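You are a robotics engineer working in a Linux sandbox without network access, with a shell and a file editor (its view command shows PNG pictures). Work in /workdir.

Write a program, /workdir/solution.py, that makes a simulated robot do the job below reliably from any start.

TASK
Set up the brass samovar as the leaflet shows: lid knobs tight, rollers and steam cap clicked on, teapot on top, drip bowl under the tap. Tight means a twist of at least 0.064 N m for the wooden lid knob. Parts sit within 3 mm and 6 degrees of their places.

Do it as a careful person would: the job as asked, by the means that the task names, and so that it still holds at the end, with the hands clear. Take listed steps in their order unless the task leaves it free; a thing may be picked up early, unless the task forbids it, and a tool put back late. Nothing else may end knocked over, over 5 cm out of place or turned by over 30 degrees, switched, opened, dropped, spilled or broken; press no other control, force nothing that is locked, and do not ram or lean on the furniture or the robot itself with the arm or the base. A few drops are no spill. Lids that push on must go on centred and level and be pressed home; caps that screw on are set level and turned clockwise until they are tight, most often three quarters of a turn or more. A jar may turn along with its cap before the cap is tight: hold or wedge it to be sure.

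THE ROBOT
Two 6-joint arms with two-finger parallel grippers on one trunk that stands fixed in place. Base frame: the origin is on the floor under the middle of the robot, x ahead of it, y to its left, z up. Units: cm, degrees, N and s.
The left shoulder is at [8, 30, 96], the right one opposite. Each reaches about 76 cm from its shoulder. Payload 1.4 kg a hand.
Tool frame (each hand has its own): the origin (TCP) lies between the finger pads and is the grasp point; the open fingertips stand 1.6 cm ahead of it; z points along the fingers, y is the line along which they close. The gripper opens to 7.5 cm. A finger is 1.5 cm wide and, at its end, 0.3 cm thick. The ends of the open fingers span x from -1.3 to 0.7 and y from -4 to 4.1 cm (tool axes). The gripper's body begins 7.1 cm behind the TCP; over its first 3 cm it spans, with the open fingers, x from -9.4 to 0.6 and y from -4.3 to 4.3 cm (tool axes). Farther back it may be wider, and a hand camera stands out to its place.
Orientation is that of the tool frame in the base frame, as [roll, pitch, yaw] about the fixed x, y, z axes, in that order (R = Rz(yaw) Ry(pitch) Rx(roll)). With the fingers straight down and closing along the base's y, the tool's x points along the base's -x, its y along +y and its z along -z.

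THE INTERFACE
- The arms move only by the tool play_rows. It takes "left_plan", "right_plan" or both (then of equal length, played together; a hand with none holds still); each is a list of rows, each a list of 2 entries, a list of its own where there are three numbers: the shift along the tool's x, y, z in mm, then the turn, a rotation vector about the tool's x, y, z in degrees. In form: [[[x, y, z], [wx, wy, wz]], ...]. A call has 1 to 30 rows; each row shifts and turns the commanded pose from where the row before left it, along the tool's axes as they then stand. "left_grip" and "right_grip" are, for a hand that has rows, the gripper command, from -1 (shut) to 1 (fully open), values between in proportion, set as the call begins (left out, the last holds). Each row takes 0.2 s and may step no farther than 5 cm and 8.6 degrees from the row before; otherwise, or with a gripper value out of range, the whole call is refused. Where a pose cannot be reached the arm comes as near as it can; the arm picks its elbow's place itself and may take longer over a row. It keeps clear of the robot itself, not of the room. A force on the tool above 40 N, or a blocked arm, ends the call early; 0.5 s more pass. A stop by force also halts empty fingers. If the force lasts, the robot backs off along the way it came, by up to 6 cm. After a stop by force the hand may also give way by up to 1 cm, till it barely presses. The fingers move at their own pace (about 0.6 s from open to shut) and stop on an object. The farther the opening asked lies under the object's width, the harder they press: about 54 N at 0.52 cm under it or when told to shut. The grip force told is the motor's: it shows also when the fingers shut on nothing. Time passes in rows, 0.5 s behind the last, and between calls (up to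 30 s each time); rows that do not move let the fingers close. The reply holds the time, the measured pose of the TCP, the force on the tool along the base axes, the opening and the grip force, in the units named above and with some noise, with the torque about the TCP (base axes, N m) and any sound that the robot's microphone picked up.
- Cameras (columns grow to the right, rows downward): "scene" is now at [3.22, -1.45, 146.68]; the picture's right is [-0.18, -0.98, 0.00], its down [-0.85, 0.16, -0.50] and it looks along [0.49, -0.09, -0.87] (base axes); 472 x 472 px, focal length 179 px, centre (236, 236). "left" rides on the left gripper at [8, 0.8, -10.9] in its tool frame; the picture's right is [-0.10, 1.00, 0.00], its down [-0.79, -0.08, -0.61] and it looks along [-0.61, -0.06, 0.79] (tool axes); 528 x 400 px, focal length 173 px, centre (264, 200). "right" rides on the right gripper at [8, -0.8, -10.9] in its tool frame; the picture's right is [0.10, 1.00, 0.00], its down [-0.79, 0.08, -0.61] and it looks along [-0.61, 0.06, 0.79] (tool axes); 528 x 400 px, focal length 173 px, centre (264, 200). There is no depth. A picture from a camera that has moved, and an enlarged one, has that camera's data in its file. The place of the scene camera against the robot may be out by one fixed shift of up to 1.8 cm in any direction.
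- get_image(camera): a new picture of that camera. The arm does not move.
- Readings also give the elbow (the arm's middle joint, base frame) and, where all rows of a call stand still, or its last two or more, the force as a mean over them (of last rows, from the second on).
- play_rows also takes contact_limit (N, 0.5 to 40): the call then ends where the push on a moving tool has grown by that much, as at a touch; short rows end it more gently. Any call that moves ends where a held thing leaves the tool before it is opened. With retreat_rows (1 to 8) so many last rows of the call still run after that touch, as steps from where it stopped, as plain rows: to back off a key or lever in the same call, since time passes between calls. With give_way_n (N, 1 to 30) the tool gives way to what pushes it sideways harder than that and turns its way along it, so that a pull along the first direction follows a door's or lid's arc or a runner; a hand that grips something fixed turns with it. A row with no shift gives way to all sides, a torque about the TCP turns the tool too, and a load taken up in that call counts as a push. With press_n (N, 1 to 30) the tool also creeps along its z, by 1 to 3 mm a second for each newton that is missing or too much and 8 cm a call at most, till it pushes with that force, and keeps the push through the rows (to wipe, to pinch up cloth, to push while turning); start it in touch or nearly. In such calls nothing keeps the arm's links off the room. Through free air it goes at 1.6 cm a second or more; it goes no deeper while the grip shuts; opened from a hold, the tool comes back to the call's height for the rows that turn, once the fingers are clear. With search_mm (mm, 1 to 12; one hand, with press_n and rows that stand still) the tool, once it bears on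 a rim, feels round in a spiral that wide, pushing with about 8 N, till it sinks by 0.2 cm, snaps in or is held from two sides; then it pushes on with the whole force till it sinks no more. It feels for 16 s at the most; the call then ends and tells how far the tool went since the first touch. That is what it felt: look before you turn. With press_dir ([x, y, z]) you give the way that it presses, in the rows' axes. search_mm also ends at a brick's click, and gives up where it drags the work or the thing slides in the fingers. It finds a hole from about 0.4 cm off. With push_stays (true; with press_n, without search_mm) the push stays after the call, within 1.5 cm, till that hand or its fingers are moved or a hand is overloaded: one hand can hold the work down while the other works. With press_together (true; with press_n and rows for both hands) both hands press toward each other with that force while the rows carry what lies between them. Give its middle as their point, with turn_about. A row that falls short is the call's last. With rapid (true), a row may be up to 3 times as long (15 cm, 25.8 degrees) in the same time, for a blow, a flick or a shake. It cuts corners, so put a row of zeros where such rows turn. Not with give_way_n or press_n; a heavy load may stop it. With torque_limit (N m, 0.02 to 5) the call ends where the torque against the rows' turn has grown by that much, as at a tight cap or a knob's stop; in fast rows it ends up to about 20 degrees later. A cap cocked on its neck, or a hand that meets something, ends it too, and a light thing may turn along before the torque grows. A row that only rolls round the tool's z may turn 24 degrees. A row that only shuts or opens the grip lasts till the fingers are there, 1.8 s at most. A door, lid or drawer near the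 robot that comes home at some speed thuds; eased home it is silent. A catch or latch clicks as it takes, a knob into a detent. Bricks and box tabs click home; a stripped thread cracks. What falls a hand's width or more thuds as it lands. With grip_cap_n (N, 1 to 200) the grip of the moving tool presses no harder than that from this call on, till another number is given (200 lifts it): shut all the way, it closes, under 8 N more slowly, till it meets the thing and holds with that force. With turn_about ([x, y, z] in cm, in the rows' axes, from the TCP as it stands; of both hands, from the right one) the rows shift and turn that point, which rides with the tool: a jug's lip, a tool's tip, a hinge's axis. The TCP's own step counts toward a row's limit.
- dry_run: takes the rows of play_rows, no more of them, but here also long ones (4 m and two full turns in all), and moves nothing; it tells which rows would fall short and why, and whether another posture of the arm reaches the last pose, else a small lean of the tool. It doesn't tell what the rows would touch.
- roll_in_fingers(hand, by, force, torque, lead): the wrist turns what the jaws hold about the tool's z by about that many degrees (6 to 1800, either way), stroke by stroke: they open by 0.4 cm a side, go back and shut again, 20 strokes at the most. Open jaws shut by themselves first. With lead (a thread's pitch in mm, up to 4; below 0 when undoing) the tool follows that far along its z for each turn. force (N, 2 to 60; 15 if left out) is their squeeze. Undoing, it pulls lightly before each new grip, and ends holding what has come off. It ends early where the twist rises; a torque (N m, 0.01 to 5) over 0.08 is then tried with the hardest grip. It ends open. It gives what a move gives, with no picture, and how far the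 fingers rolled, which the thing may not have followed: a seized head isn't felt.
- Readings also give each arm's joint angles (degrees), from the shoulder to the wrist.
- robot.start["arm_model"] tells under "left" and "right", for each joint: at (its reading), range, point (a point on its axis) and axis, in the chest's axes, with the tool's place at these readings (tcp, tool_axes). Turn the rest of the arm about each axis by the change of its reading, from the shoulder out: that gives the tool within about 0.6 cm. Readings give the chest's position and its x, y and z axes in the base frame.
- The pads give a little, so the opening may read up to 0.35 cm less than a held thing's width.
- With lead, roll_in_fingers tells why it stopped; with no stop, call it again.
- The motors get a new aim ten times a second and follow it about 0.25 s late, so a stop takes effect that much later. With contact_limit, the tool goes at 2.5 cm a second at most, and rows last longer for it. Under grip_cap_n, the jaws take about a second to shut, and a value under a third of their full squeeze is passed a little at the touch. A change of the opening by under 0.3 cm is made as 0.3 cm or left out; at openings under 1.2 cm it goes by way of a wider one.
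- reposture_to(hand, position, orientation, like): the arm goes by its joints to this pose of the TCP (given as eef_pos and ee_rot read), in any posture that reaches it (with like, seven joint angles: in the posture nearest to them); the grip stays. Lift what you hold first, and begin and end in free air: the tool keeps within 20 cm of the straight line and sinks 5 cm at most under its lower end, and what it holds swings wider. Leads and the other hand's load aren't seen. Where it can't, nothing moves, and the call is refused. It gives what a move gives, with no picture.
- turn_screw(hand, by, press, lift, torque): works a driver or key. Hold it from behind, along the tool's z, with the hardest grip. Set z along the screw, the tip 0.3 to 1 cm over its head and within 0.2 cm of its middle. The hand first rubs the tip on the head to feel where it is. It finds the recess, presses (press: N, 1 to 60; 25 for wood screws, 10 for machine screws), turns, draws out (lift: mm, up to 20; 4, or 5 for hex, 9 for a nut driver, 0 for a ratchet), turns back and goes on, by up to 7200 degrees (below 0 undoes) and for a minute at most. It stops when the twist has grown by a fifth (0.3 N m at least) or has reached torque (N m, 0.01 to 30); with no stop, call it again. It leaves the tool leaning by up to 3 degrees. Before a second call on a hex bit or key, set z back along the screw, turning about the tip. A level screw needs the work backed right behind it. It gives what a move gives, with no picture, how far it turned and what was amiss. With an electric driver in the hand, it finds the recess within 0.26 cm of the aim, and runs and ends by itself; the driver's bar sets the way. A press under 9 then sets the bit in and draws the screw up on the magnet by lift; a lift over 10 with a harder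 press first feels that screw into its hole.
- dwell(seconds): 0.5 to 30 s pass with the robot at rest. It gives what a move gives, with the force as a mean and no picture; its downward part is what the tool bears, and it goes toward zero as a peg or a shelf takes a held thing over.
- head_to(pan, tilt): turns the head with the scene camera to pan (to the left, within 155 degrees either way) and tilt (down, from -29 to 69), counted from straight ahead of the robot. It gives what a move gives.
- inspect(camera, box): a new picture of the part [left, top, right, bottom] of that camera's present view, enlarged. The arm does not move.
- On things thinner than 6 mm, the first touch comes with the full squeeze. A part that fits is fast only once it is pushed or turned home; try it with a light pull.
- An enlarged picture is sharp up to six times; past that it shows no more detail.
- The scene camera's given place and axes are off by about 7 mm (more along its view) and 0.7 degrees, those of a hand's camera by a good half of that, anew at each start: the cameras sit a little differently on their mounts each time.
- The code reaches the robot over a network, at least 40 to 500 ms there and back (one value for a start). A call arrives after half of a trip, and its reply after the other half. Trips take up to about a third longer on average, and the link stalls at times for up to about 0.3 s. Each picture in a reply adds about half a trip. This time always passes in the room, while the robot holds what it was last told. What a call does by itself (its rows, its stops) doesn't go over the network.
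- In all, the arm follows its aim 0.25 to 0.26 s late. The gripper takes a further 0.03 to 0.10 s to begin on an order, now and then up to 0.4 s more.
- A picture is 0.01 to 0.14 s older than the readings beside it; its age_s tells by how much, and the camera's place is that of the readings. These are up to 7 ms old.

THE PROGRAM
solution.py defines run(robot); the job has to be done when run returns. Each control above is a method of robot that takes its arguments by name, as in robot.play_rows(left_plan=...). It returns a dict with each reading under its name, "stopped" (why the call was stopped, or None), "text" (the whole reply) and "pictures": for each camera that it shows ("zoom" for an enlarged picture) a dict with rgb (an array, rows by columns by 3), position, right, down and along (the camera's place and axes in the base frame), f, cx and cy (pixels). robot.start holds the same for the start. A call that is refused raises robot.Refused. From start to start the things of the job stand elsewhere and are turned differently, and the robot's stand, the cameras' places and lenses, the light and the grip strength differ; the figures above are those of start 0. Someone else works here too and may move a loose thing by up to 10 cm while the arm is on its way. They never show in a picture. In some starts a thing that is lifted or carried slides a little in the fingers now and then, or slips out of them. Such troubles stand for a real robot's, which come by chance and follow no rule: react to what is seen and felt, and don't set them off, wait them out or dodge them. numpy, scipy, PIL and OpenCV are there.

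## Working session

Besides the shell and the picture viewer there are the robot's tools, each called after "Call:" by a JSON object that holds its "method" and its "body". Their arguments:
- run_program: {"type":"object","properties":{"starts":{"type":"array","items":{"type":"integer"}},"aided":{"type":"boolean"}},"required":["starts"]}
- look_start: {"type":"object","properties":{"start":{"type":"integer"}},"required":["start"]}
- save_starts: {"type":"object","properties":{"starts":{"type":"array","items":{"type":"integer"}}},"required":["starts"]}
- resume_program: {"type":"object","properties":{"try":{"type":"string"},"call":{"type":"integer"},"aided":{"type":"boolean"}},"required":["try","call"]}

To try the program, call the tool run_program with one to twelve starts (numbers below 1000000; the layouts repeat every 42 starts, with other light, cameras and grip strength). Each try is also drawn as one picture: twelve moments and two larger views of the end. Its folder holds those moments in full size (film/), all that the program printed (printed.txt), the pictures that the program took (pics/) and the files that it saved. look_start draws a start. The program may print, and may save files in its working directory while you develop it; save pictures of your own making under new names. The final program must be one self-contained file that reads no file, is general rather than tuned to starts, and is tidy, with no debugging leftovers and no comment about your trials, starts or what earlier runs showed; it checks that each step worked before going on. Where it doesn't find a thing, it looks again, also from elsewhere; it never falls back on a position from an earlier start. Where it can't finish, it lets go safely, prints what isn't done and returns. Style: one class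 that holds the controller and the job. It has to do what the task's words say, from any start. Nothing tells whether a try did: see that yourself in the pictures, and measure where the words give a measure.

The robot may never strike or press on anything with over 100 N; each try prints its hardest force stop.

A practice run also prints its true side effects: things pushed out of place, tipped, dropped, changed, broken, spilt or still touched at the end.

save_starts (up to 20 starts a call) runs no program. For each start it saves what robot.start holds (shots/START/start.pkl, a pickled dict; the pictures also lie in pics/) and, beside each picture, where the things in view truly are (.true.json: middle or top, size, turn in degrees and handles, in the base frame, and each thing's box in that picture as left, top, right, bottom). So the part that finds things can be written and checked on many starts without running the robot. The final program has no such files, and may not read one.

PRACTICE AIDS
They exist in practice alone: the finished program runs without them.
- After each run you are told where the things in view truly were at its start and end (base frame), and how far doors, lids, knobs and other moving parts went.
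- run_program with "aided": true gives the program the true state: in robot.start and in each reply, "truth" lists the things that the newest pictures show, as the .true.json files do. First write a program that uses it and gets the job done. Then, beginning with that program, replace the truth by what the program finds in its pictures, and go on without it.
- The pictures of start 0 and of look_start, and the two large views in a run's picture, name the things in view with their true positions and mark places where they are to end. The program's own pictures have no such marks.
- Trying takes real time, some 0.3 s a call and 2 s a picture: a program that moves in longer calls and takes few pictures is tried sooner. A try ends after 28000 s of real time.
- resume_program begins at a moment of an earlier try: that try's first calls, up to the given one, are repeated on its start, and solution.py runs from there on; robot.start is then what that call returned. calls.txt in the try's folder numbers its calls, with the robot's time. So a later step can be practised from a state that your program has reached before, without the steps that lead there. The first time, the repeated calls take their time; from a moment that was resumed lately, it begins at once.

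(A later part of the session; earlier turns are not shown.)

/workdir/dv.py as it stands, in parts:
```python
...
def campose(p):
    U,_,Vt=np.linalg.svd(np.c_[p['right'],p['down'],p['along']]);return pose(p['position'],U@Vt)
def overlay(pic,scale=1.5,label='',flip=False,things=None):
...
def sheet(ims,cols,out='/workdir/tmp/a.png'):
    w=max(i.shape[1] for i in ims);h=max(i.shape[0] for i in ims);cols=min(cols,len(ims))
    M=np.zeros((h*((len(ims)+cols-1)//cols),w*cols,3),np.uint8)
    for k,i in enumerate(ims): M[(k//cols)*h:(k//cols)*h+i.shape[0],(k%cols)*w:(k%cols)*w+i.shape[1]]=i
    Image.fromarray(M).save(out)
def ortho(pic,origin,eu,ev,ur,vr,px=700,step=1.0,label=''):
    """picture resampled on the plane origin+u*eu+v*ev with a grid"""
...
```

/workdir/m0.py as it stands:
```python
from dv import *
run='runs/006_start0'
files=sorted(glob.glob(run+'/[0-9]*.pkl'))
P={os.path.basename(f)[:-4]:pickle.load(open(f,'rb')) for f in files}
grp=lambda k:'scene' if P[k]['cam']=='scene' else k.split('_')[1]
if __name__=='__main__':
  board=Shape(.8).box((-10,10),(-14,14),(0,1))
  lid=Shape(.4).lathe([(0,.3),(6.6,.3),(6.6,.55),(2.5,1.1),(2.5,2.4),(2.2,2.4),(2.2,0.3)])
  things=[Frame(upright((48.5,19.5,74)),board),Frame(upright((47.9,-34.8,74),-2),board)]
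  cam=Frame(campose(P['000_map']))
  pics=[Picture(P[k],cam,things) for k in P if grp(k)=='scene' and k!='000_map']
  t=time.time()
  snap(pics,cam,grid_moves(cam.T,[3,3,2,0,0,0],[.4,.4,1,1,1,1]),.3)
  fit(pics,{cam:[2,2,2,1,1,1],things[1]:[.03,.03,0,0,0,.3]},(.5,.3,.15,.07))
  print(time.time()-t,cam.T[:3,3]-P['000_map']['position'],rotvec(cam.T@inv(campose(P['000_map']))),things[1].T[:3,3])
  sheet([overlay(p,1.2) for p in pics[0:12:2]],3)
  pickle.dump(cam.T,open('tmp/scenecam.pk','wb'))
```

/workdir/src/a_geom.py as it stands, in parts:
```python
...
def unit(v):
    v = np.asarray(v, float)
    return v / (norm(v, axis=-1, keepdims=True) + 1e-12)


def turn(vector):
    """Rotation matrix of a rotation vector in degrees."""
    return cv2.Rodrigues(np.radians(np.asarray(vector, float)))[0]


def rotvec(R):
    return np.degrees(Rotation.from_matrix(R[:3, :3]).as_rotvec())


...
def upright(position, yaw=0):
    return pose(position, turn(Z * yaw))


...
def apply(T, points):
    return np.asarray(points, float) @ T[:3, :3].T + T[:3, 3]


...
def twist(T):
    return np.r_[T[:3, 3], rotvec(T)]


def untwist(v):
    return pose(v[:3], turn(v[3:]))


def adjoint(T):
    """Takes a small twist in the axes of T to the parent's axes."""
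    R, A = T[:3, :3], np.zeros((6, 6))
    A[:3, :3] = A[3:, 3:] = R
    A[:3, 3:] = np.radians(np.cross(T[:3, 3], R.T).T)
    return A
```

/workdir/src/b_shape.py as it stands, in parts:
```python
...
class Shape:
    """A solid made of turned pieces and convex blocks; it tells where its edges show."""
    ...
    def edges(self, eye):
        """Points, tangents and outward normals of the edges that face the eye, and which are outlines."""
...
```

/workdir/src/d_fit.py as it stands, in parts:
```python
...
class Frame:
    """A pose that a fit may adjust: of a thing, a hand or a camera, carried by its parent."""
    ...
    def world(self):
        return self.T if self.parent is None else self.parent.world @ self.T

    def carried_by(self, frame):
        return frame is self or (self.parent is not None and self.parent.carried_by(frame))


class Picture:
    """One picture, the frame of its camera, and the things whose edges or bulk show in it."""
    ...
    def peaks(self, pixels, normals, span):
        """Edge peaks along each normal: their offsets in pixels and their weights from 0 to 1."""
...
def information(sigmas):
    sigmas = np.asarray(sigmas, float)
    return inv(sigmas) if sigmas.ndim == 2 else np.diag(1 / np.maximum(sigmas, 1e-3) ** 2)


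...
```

View /workdir/tmp/a.png

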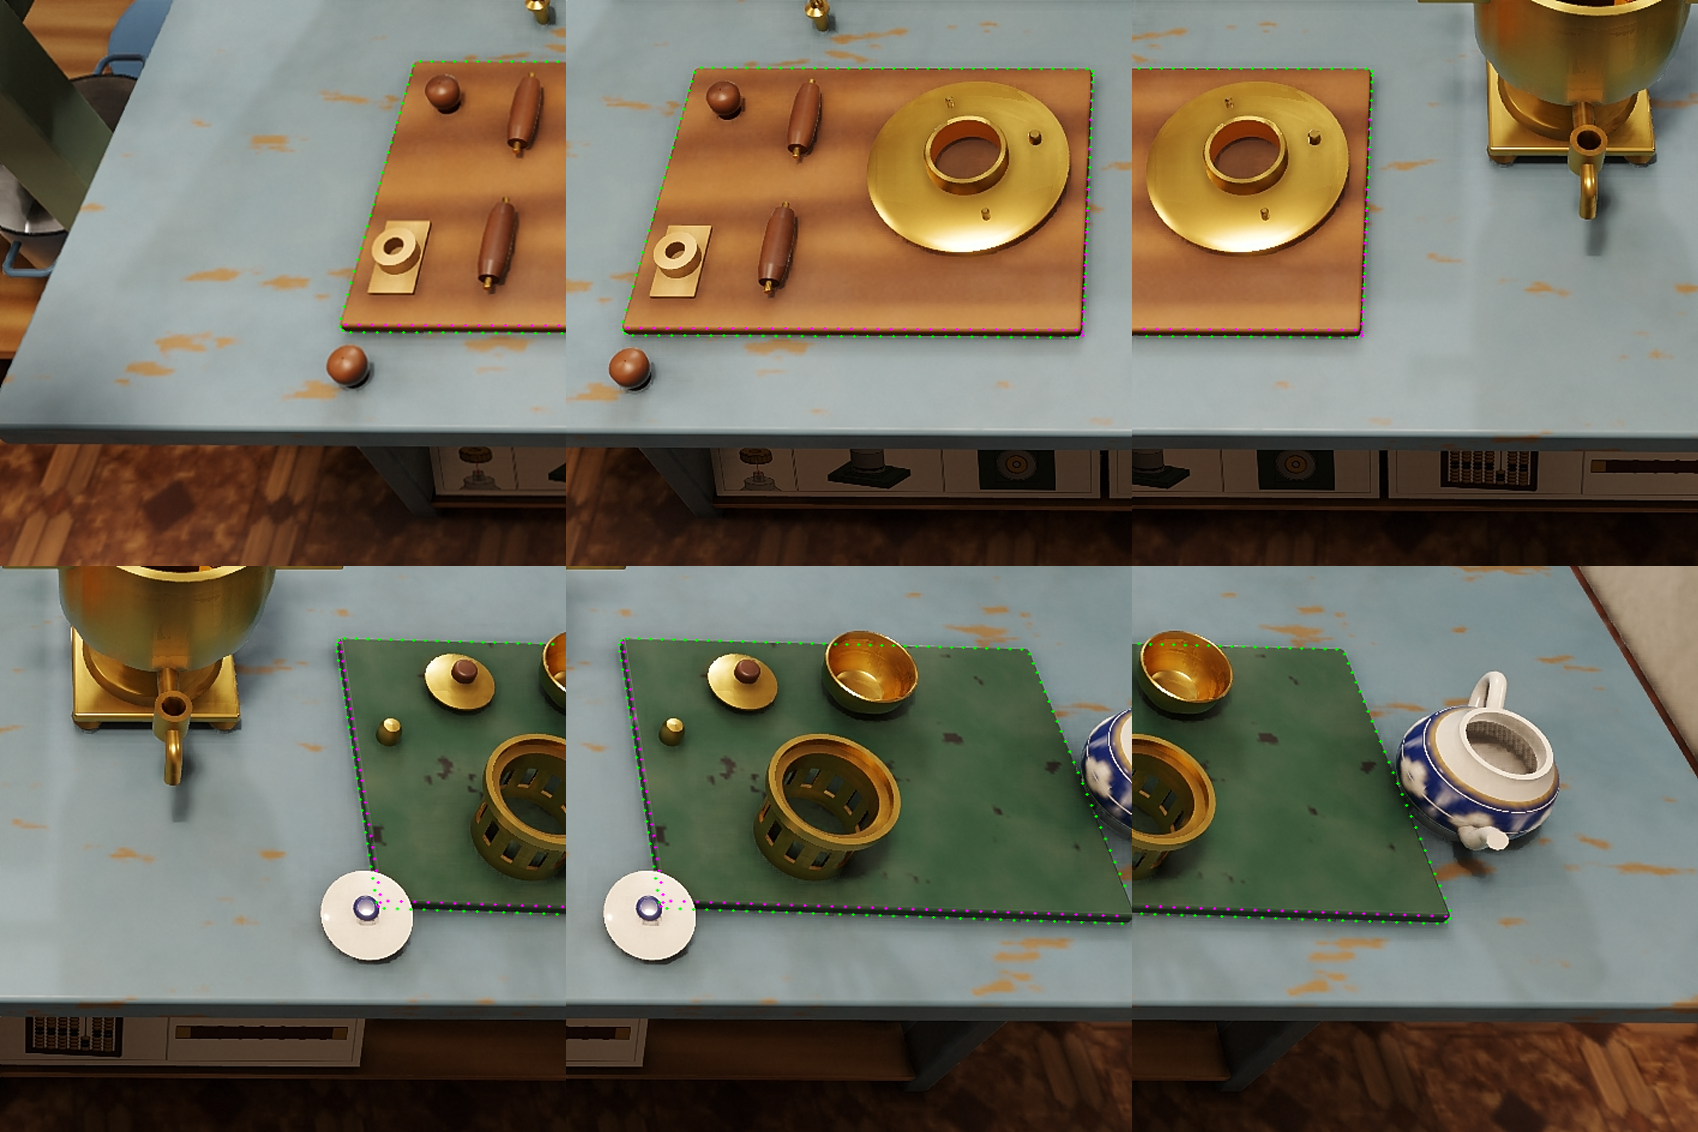

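```bash
cd /workdir
cat > cal.py <<'EOF'
from dv import *
def matches(groups,C0):
    sift=cv2.SIFT_create(contrastThreshold=0.012,enable_precise_upscale=True);F=[];names=list(groups)
    for n in names:
        R,D,S=[],[],[]
        for p in groups[n]:
            k,d=sift.detectAndCompute(cv2.cvtColor(p['rgb'],cv2.COLOR_RGB2GRAY),None)
            if d is None: continue
            uv=np.array([a.pt for a in k])+.5
            R.append((uv-[p['cx'],p['cy']])/p['f']);D.append(np.sqrt(d/d.sum(1,keepdims=True)));S.append(np.full(len(k),1/p['f']))
        F.append((np.vstack(R),np.vstack(D).astype(np.float32),np.concatenate(S)))
    M=[];bf=cv2.BFMatcher()
    for i in range(len(names)):
        for j in range(i):
            m=[a for a,b in bf.knnMatch(F[i][1],F[j][1],k=2) if a.distance<.78*b.distance]
            if len(m)<14: continue
            a=np.array([x.queryIdx for x in m]);b=np.array([x.trainIdx for x in m])
            ra=np.c_[F[i][0][a],np.ones(len(a))];rb=np.c_[F[j][0][b],np.ones(len(b))]
            ok=norm(ra-rb,axis=1)>.05;Ci,Cj=C0[names[i]],C0[names[j]]
            ok&=np.abs(np.cross(unit(ra@Ci[:3,:3].T),unit(rb@Cj[:3,:3].T))@unit(Ci[:3,3]-Cj[:3,3]))<.15
            if ok.sum()<12: continue
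            a,b,ra,rb=a[ok],b[ok],ra[ok],rb[ok]
            E,inl=cv2.findEssentialMat(ra[:,:2],rb[:,:2],np.eye(3),cv2.RANSAC,.999,.004)
            if inl is None or inl.sum()<12: continue
            k=inl.ravel()>0
            M.append((names[i],names[j],ra[k],rb[k],np.hypot(F[i][2][a[k]],F[j][2][b[k]])))
    return M
def epi(Ci,Cj,ra,rb,s):
    t=Ci[:3,3]-Cj[:3,3];Ex=Ci[:3,:3].T@np.array([[0,-t[2],t[1]],[t[2],0,-t[0]],[-t[1],t[0],0]])@Cj[:3,:3]
    la=rb@Ex.T;lb=ra@Ex
    return (ra*la).sum(1)/np.sqrt((la[:,:2]**2).sum(1)+(lb[:,:2]**2).sum(1))/s*2
def joint(pics,free,priors,slacks,M=(),cams=None,makers=None,params=None,p0=None,psig=.15,escale=2):
    """makers: {frame or tuple(frames): (key, fn)}; params {key: array}"""
    frames=list(free);nf=6*len(frames);idx={f:6*i for i,f in enumerate(frames)}
    off={};n=nf
    for k in (params or {}): off[k]=n;n+=len(params[k])
    for slack in slacks:
        shapes={}
        for f,(k,fn) in (makers or {}).items():
            if k not in shapes:
                base=fn(params[k]);pert=[]
                for i in range(len(params[k])):
                    q=params[k].copy();q[i]+=1e-5;pert.append(fn(q))
                shapes[k]=(base,pert)
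            f.shape=shapes[k][0]
        H0=np.zeros((n,n));g0=np.zeros(n)
        for f in frames:
            i=idx[f];I=information(free[f]);H0[i:i+6,i:i+6]=I;g0[i:i+6]=-I@twist(inv(priors[f])@f.T)
        for k in off:
            sg=np.broadcast_to(psig[k] if isinstance(psig,dict) else psig,len(params[k]))
            ii=np.arange(off[k],off[k]+len(params[k]));H0[ii,ii]=1/sg**2;g0[ii]=-(params[k]-p0[k])/sg**2
        for a,b,ra,rb,s in M:
            A,B=cams[a],cams[b];r=epi(A.world,B.world,ra,rb,s);J=[]
            for w in (0,1):
                for d in np.eye(6)*1e-3:
                    J.append((epi(A.world@untwist(d*(1-w)),B.world@untwist(d*w),ra,rb,s)-r)/1e-3)
            J=np.array(J).T;w=1/(1+(r/(escale*max(1,slack*12)))**2)**2*min(1,60/len(r))*.5;ii=np.r_[idx[A]:idx[A]+6,idx[B]:idx[B]+6]
            H0[np.ix_(ii,ii)]+=J.T@(J*w[:,None]);g0[ii]-=J.T@(w*r)
        terms=[]
        for pic in pics:
            for t in pic.things:
                pts,px,nm,dep,ol=pic.edges(t)
                if len(pts)<4: continue
                sl=np.c_[nm,-(nm*(px-pic.centre)).sum(1)/pic.f];sl=(sl*(pic.f/dep)[:,None])@pic.camera.world[:3,:3].T
                rows=np.c_[sl,np.radians(np.cross(pts,sl))];J=[];ii=[]
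                for f in frames:
                    s=t.carried_by(f)-pic.camera.carried_by(f)
                    if s: J.append(s*rows@adjoint(f.world));ii+=range(idx[f],idx[f]+6)
                if makers and t in makers:
                    k=makers[t][0];base,pert=shapes[k];eye=apply(inv(t.world),pic.camera.world[:3,3]);e0=base.every[pic.last]
                    for i,sh in enumerate(pert):
                        sh.edges(eye)
                        d=(sh.every[pic.last]-e0)/1e-5 if sh.every.shape==base.every.shape else 0*e0
                        d[norm(d,axis=1)>20]=0
                        J.append(((d@t.world[:3,:3].T)*sl).sum(1)[:,None]);ii.append(off[k]+i)
                if not J: continue
                width=np.clip(slack*pic.f/dep,.9,20);noise=np.hypot(.5,.02*pic.f/dep)*np.sqrt(max(len(pts)/40,1))
                terms.append((np.array(ii),np.hstack(J),width,np.where(ol,1,.5)/noise**2,*pic.peaks(px,nm,int(2.5*width.max())+1)))
        step=np.zeros(n)
        for nar in (1,1,1,.8,.65,.5):
            H,g=H0.copy(),g0.copy()
            for ii,J,width,trust,o,wt in terms:
                width=np.maximum(width*nar,.8);L=wt*np.exp(-.5*((o-(J@step[ii])[:,None])/width[:,None])**2);tot=L.sum(1)
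                tg=(L**2*o).sum(1)/((L**2).sum(1)+1e-30);w=trust*tot/(tot+.25)
                H[np.ix_(ii,ii)]+=J.T@(J*w[:,None]);g[ii]+=J.T@(w*tg)
            step=np.linalg.solve(H,g)
        for f in frames: f.T=f.T@untwist(step[idx[f]:idx[f]+6])
        for k in off: params[k]=params[k]+step[off[k]:off[k]+len(params[k])]
    sd=np.sqrt(np.diag(inv(H)))
    return {k:sd[off[k]:off[k]+len(params[k])] for k in off}
EOF
cat > m1.py <<'EOF'
from cal import *
from m0 import P,grp
groups={}
for k in P: groups.setdefault(grp(k),[]).append(P[k])
C0={n:campose(g[0]) for n,g in groups.items()}
if not os.path.exists('tmp/M.pk'): pickle.dump(matches(groups,C0),open('tmp/M.pk','wb'))
M=pickle.load(open('tmp/M.pk','rb'))
if __name__=='__main__':
  cams={n:Frame(C0[n]) for n in groups}
  sc=pickle.load(open('tmp/scenecam.pk','rb'));cams['scene'].T=sc
  free={c:[.5,.5,.5,4,4,4] for c in cams.values()};pri={c:c.T.copy() for c in cams.values()};free[cams['scene']]=[0]*6
  joint([],free,pri,[2,2,1,1,.5,.3,.2,.1,.1],M,cams)
  board=Shape(.5).box((-10,10),(-14,14),(0,1))
  things=[Frame(upright((48.5,19.5,74)),board),Frame(upright((47.9,-34.8,74),-2),board)]
  pics={k:Picture(P[k],cams[grp(k)],things) for k in P}
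  for c in cams.values(): free[c]=[1,1,1,4,4,4]
  joint(list(pics.values()),free,pri,[.6,.5,.4,.3,.2,.1,.1],M,cams)
  for n in cams: print(n,groups[n][0]['cam'],cams[n].T[:3,3]-C0[n][:3,3],rotvec(cams[n].T@inv(C0[n])))
  pickle.dump({n:c.T for n,c in cams.items()},open('tmp/cams.pk','wb'))
  sheet([overlay(pics[k],.8,k,True) for k in pics if k.count('_')==1 and grp(k)!='scene'][:20],5)
EOF
time python3 m1.py
```

```text
scene scene [-1.68  1.54 -2.1 ] [ 0.26 -1.63  0.52]
v0 left [-0.08 -0.92 -0.01] [-3.45  0.25  1.41]
v1 left [-0.92 -0.23  0.31] [-2.24  2.08  2.23]
v2 left [-0.46 -0.48  0.19] [-3.22  1.51  0.82]
v3 left [ 0.69 -0.24  0.18] [-2.52 -0.6   1.85]
v4 left [ 0.41 -0.6  -0.06] [-0.21 -0.23  3.49]
v5 left [-2.96 -1.27 -0.21] [-2.57  0.49  1.19]
v6 left [ 0.37 -0.63  0.01] [-1.17 -0.03  2.95]
v7 left [-0.36 -0.23 -0.05] [-1.94  1.75  0.76]
v8 left [-1.   -0.14  0.12] [-1.5   2.61  1.33]
v9 left [-0.12 -0.23 -0.12] [-1.62  1.57  1.94]
v10 left [-0.15 -0.87 -0.63] [-0.7  -0.94  3.46]
v11 right [0.32 0.58 0.13] [-0.81 -3.84 -1.26]
v12 right [0.73 0.92 0.35] [-1.9  -3.55 -1.63]
v13 right [-0.07  0.85 -0.91] [-3.28 -1.79  1.55]
v14 right [ 2.46 -0.91 -2.86] [-1.5  -1.46  1.62]
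v15 right [0.06 0.36 0.33] [-2.38 -3.24 -1.4 ]
v16 right [-0.41  0.56 -0.53] [-2.6  -3.49  0.43]
v17 right [0.39 0.64 0.07] [-1.34 -3.32 -1.18]
v18 right [-0.26  0.29  0.4 ] [-1.6  -3.83 -0.93]
v19 right [-0.12  0.66  0.13] [-0.1  -3.5  -1.15]
v20 right [-0.41  0.82 -0.98] [-1.19 -4.38  0.65]
real	0m47.123s
user	1m16.264s
sys	0m1.119s
```

View /workdir/tmp/a.png

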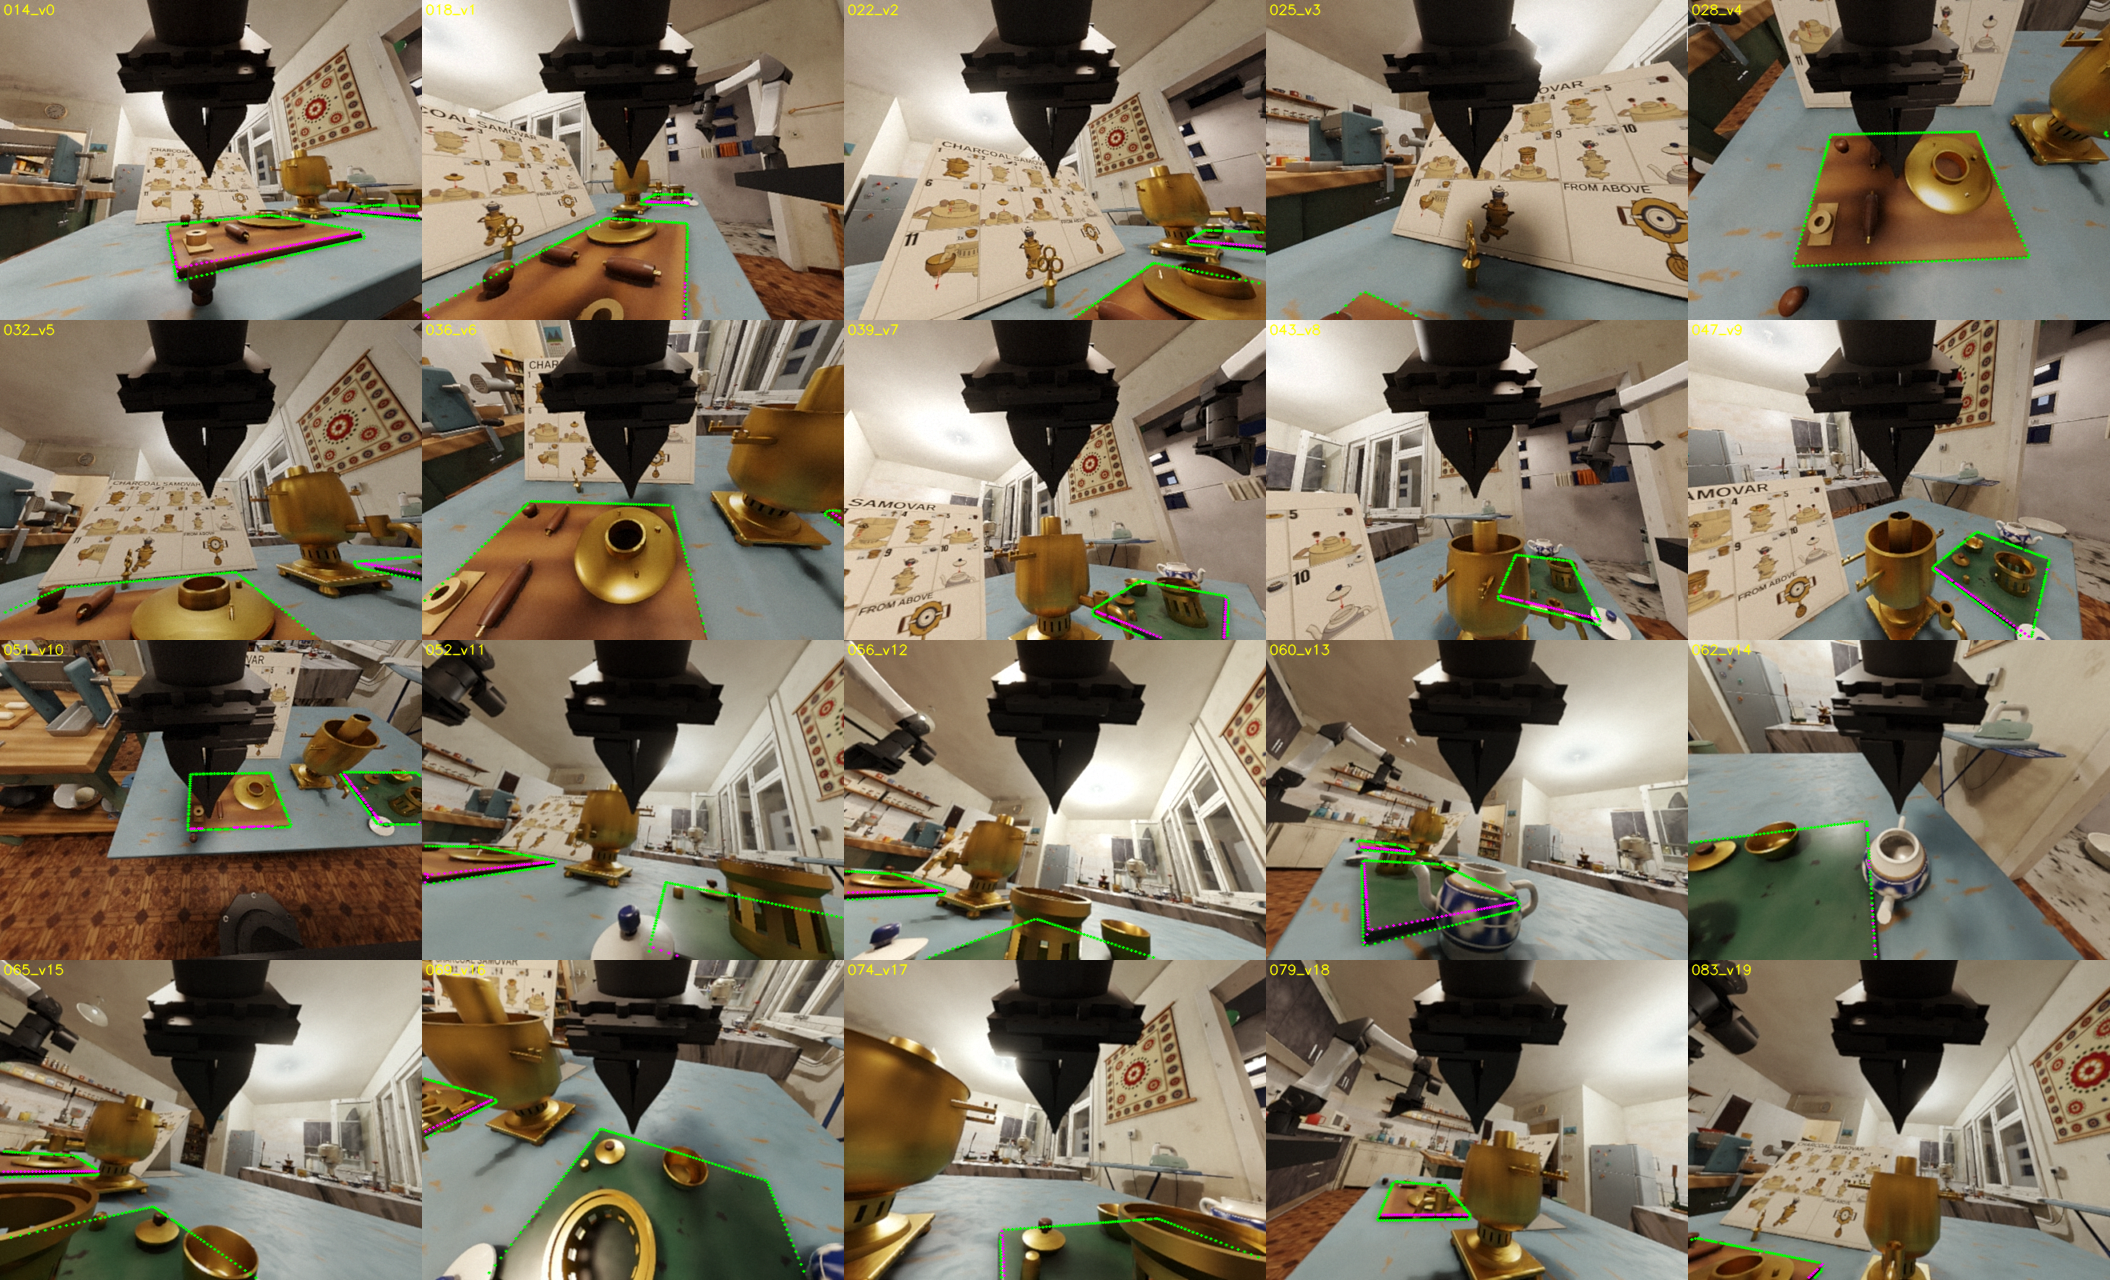

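```bash
cd /workdir && cat > m2.py <<'EOF'
from cal import *
from m0 import P,grp
C=pickle.load(open('tmp/cams.pk','rb'))
def pic(k): 
    k=[x for x in P if x.startswith(k)][0];return Picture(P[k],Frame(C[grp(k)]))
def side(k,o,ur,vr,step=1,eu=None,px=620):
    p=pic(k);d=np.array(o)-p.camera.T[:3,3]
    return ortho(p,o,unit(np.cross(d,Z)) if eu is None else eu,Z,ur,vr,px,step,k)
if __name__=='__main__':
  S=(56.45,-8,74)
  sheet([side('080',S,(-14,8),(0,22),eu=X),side('081',S,(-14.5,-5),(4,13),.5,eu=X),side('039',S,(-11,11),(0,22)),
  side('042',(53.6,-8,74),(4,11),(13,20),.5,eu=Y),side('055',S,(-11,11),(0,22)),ortho(pic('048'),(56.45,-8,89.6),Y,X,(-11,11),(-8,8),620,1,'top')],3)
EOF
python3 m2.py
```

```text
(no output)
```

View /workdir/tmp/a.png

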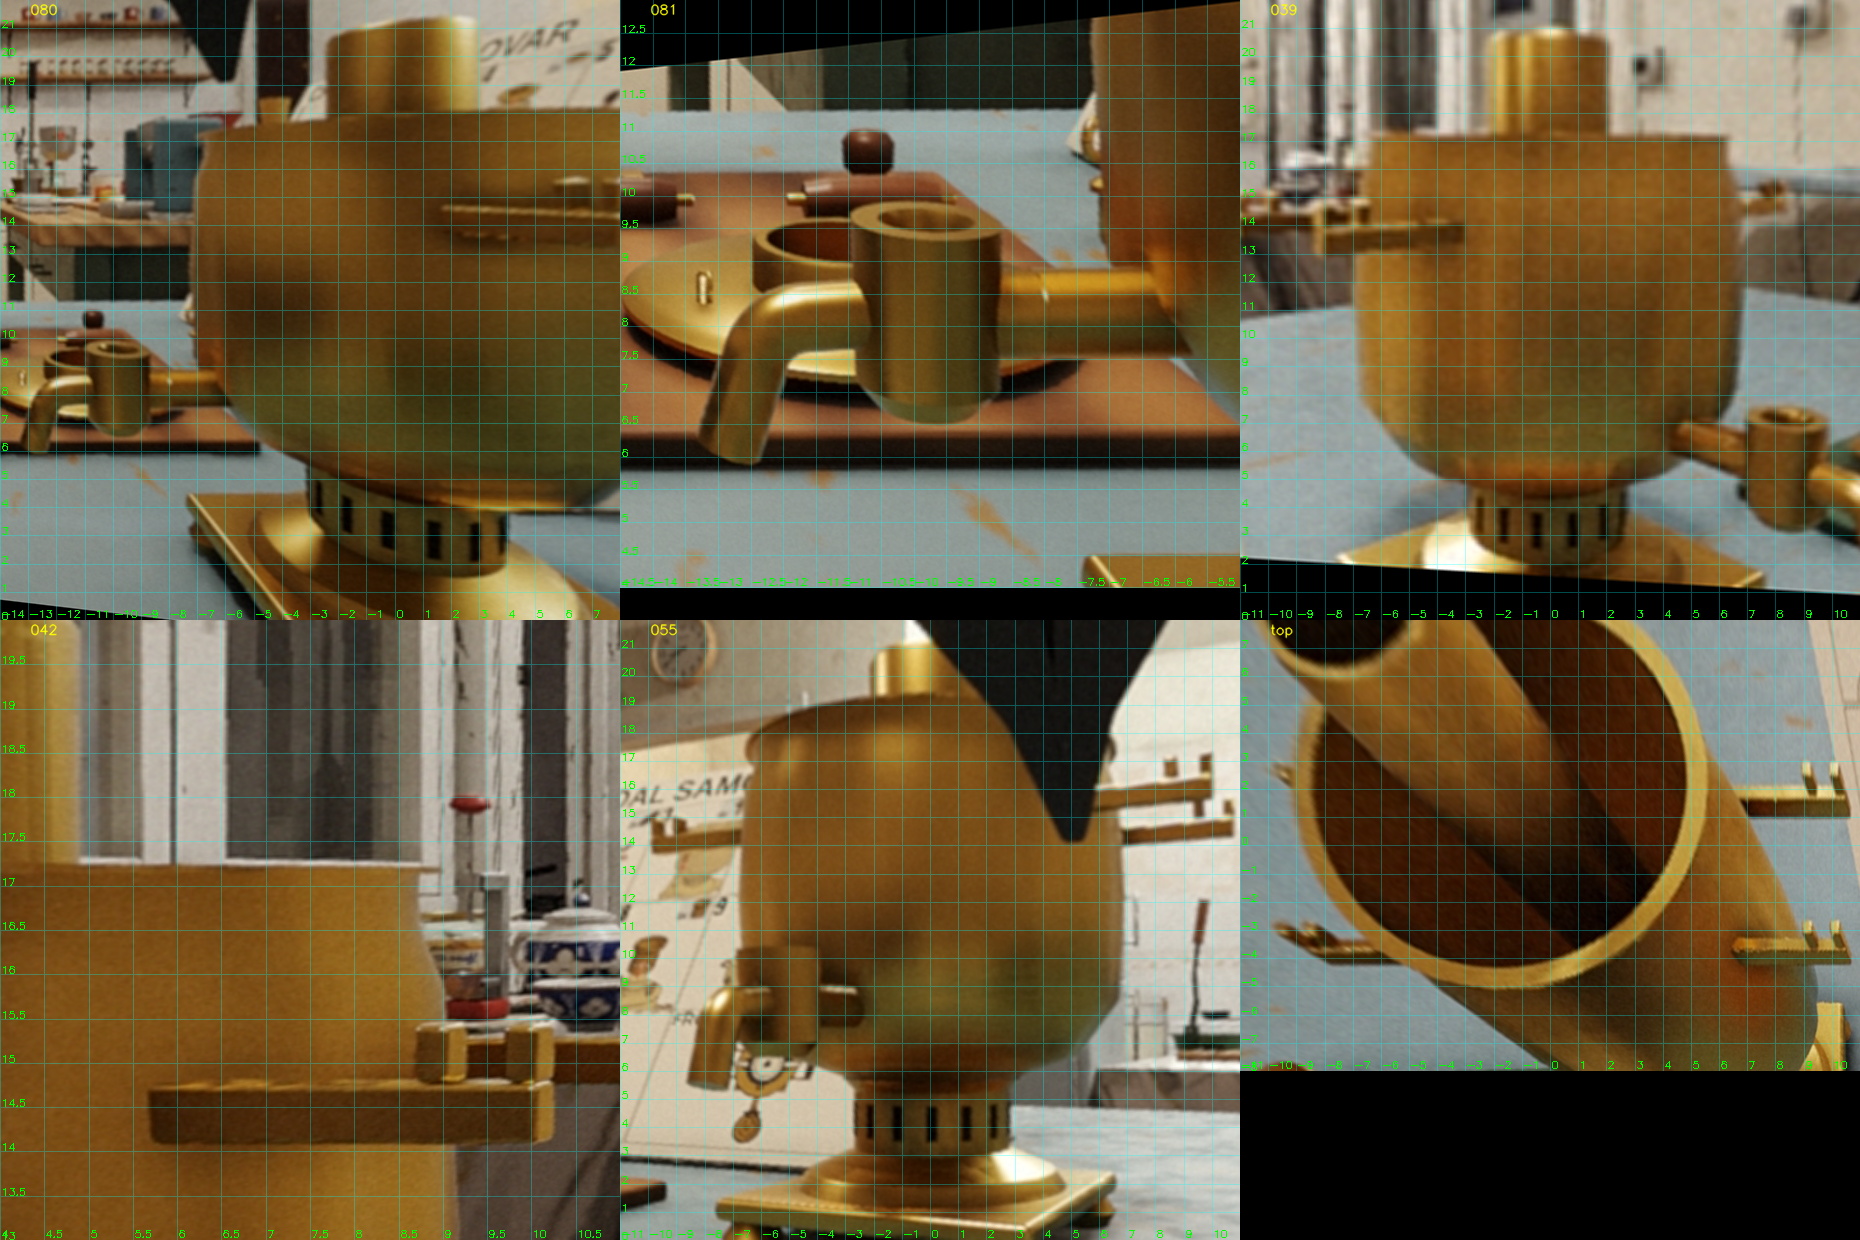

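```bash
cd /workdir && cat > m3.py <<'EOF'
from m2 import *
px=460
ky=turn(Z*-145)@X
sheet([side('015',(35.8,32,74),(-1.6,1.6),(-.5,2.7),.25,px=px),
side('019',(43.7,24.7,75),(-3.5,3.5),(-1,3),.5,eu=X,px=px),
side('023',(62.8,25.3,74),(-3.3,3.3),(-.3,6.3),.5,eu=-ky,px=px),
side('017',(50,13.3,75),(-7,3),(-2,4),.5,px=px),
side('076',(50,-23.1,75),(-1.2,1.2),(-.4,2),.25,px=px),
side('075',(53.5,-25.3,75),(-2.5,2.5),(-1,3),.5,px=px),
side('076',(53.5,-25.3,75),(-2.5,2.5),(-1,3),.5,px=px),
side('077',(53.6,-36.2,75),(-3.3,3.3),(-1,4),.5,px=px),
side('052',(42.7,-30,75),(-4.5,4.5),(-1,7),.5,px=px),
side('060',(46.1,-52.2,74),(-8.5,8.5),(-1,8),1,eu=turn(Z*-25)@X,px=px),
side('044',(46.1,-52.2,74),(-8.5,8.5),(-1,8),1,eu=-turn(Z*-25)@X,px=px),
side('053',(37.2,-19.4,74.4),(-3,3),(-1,4),.5,px=px),
],4)
EOF
python3 m3.py
```

```text
(no output)
```

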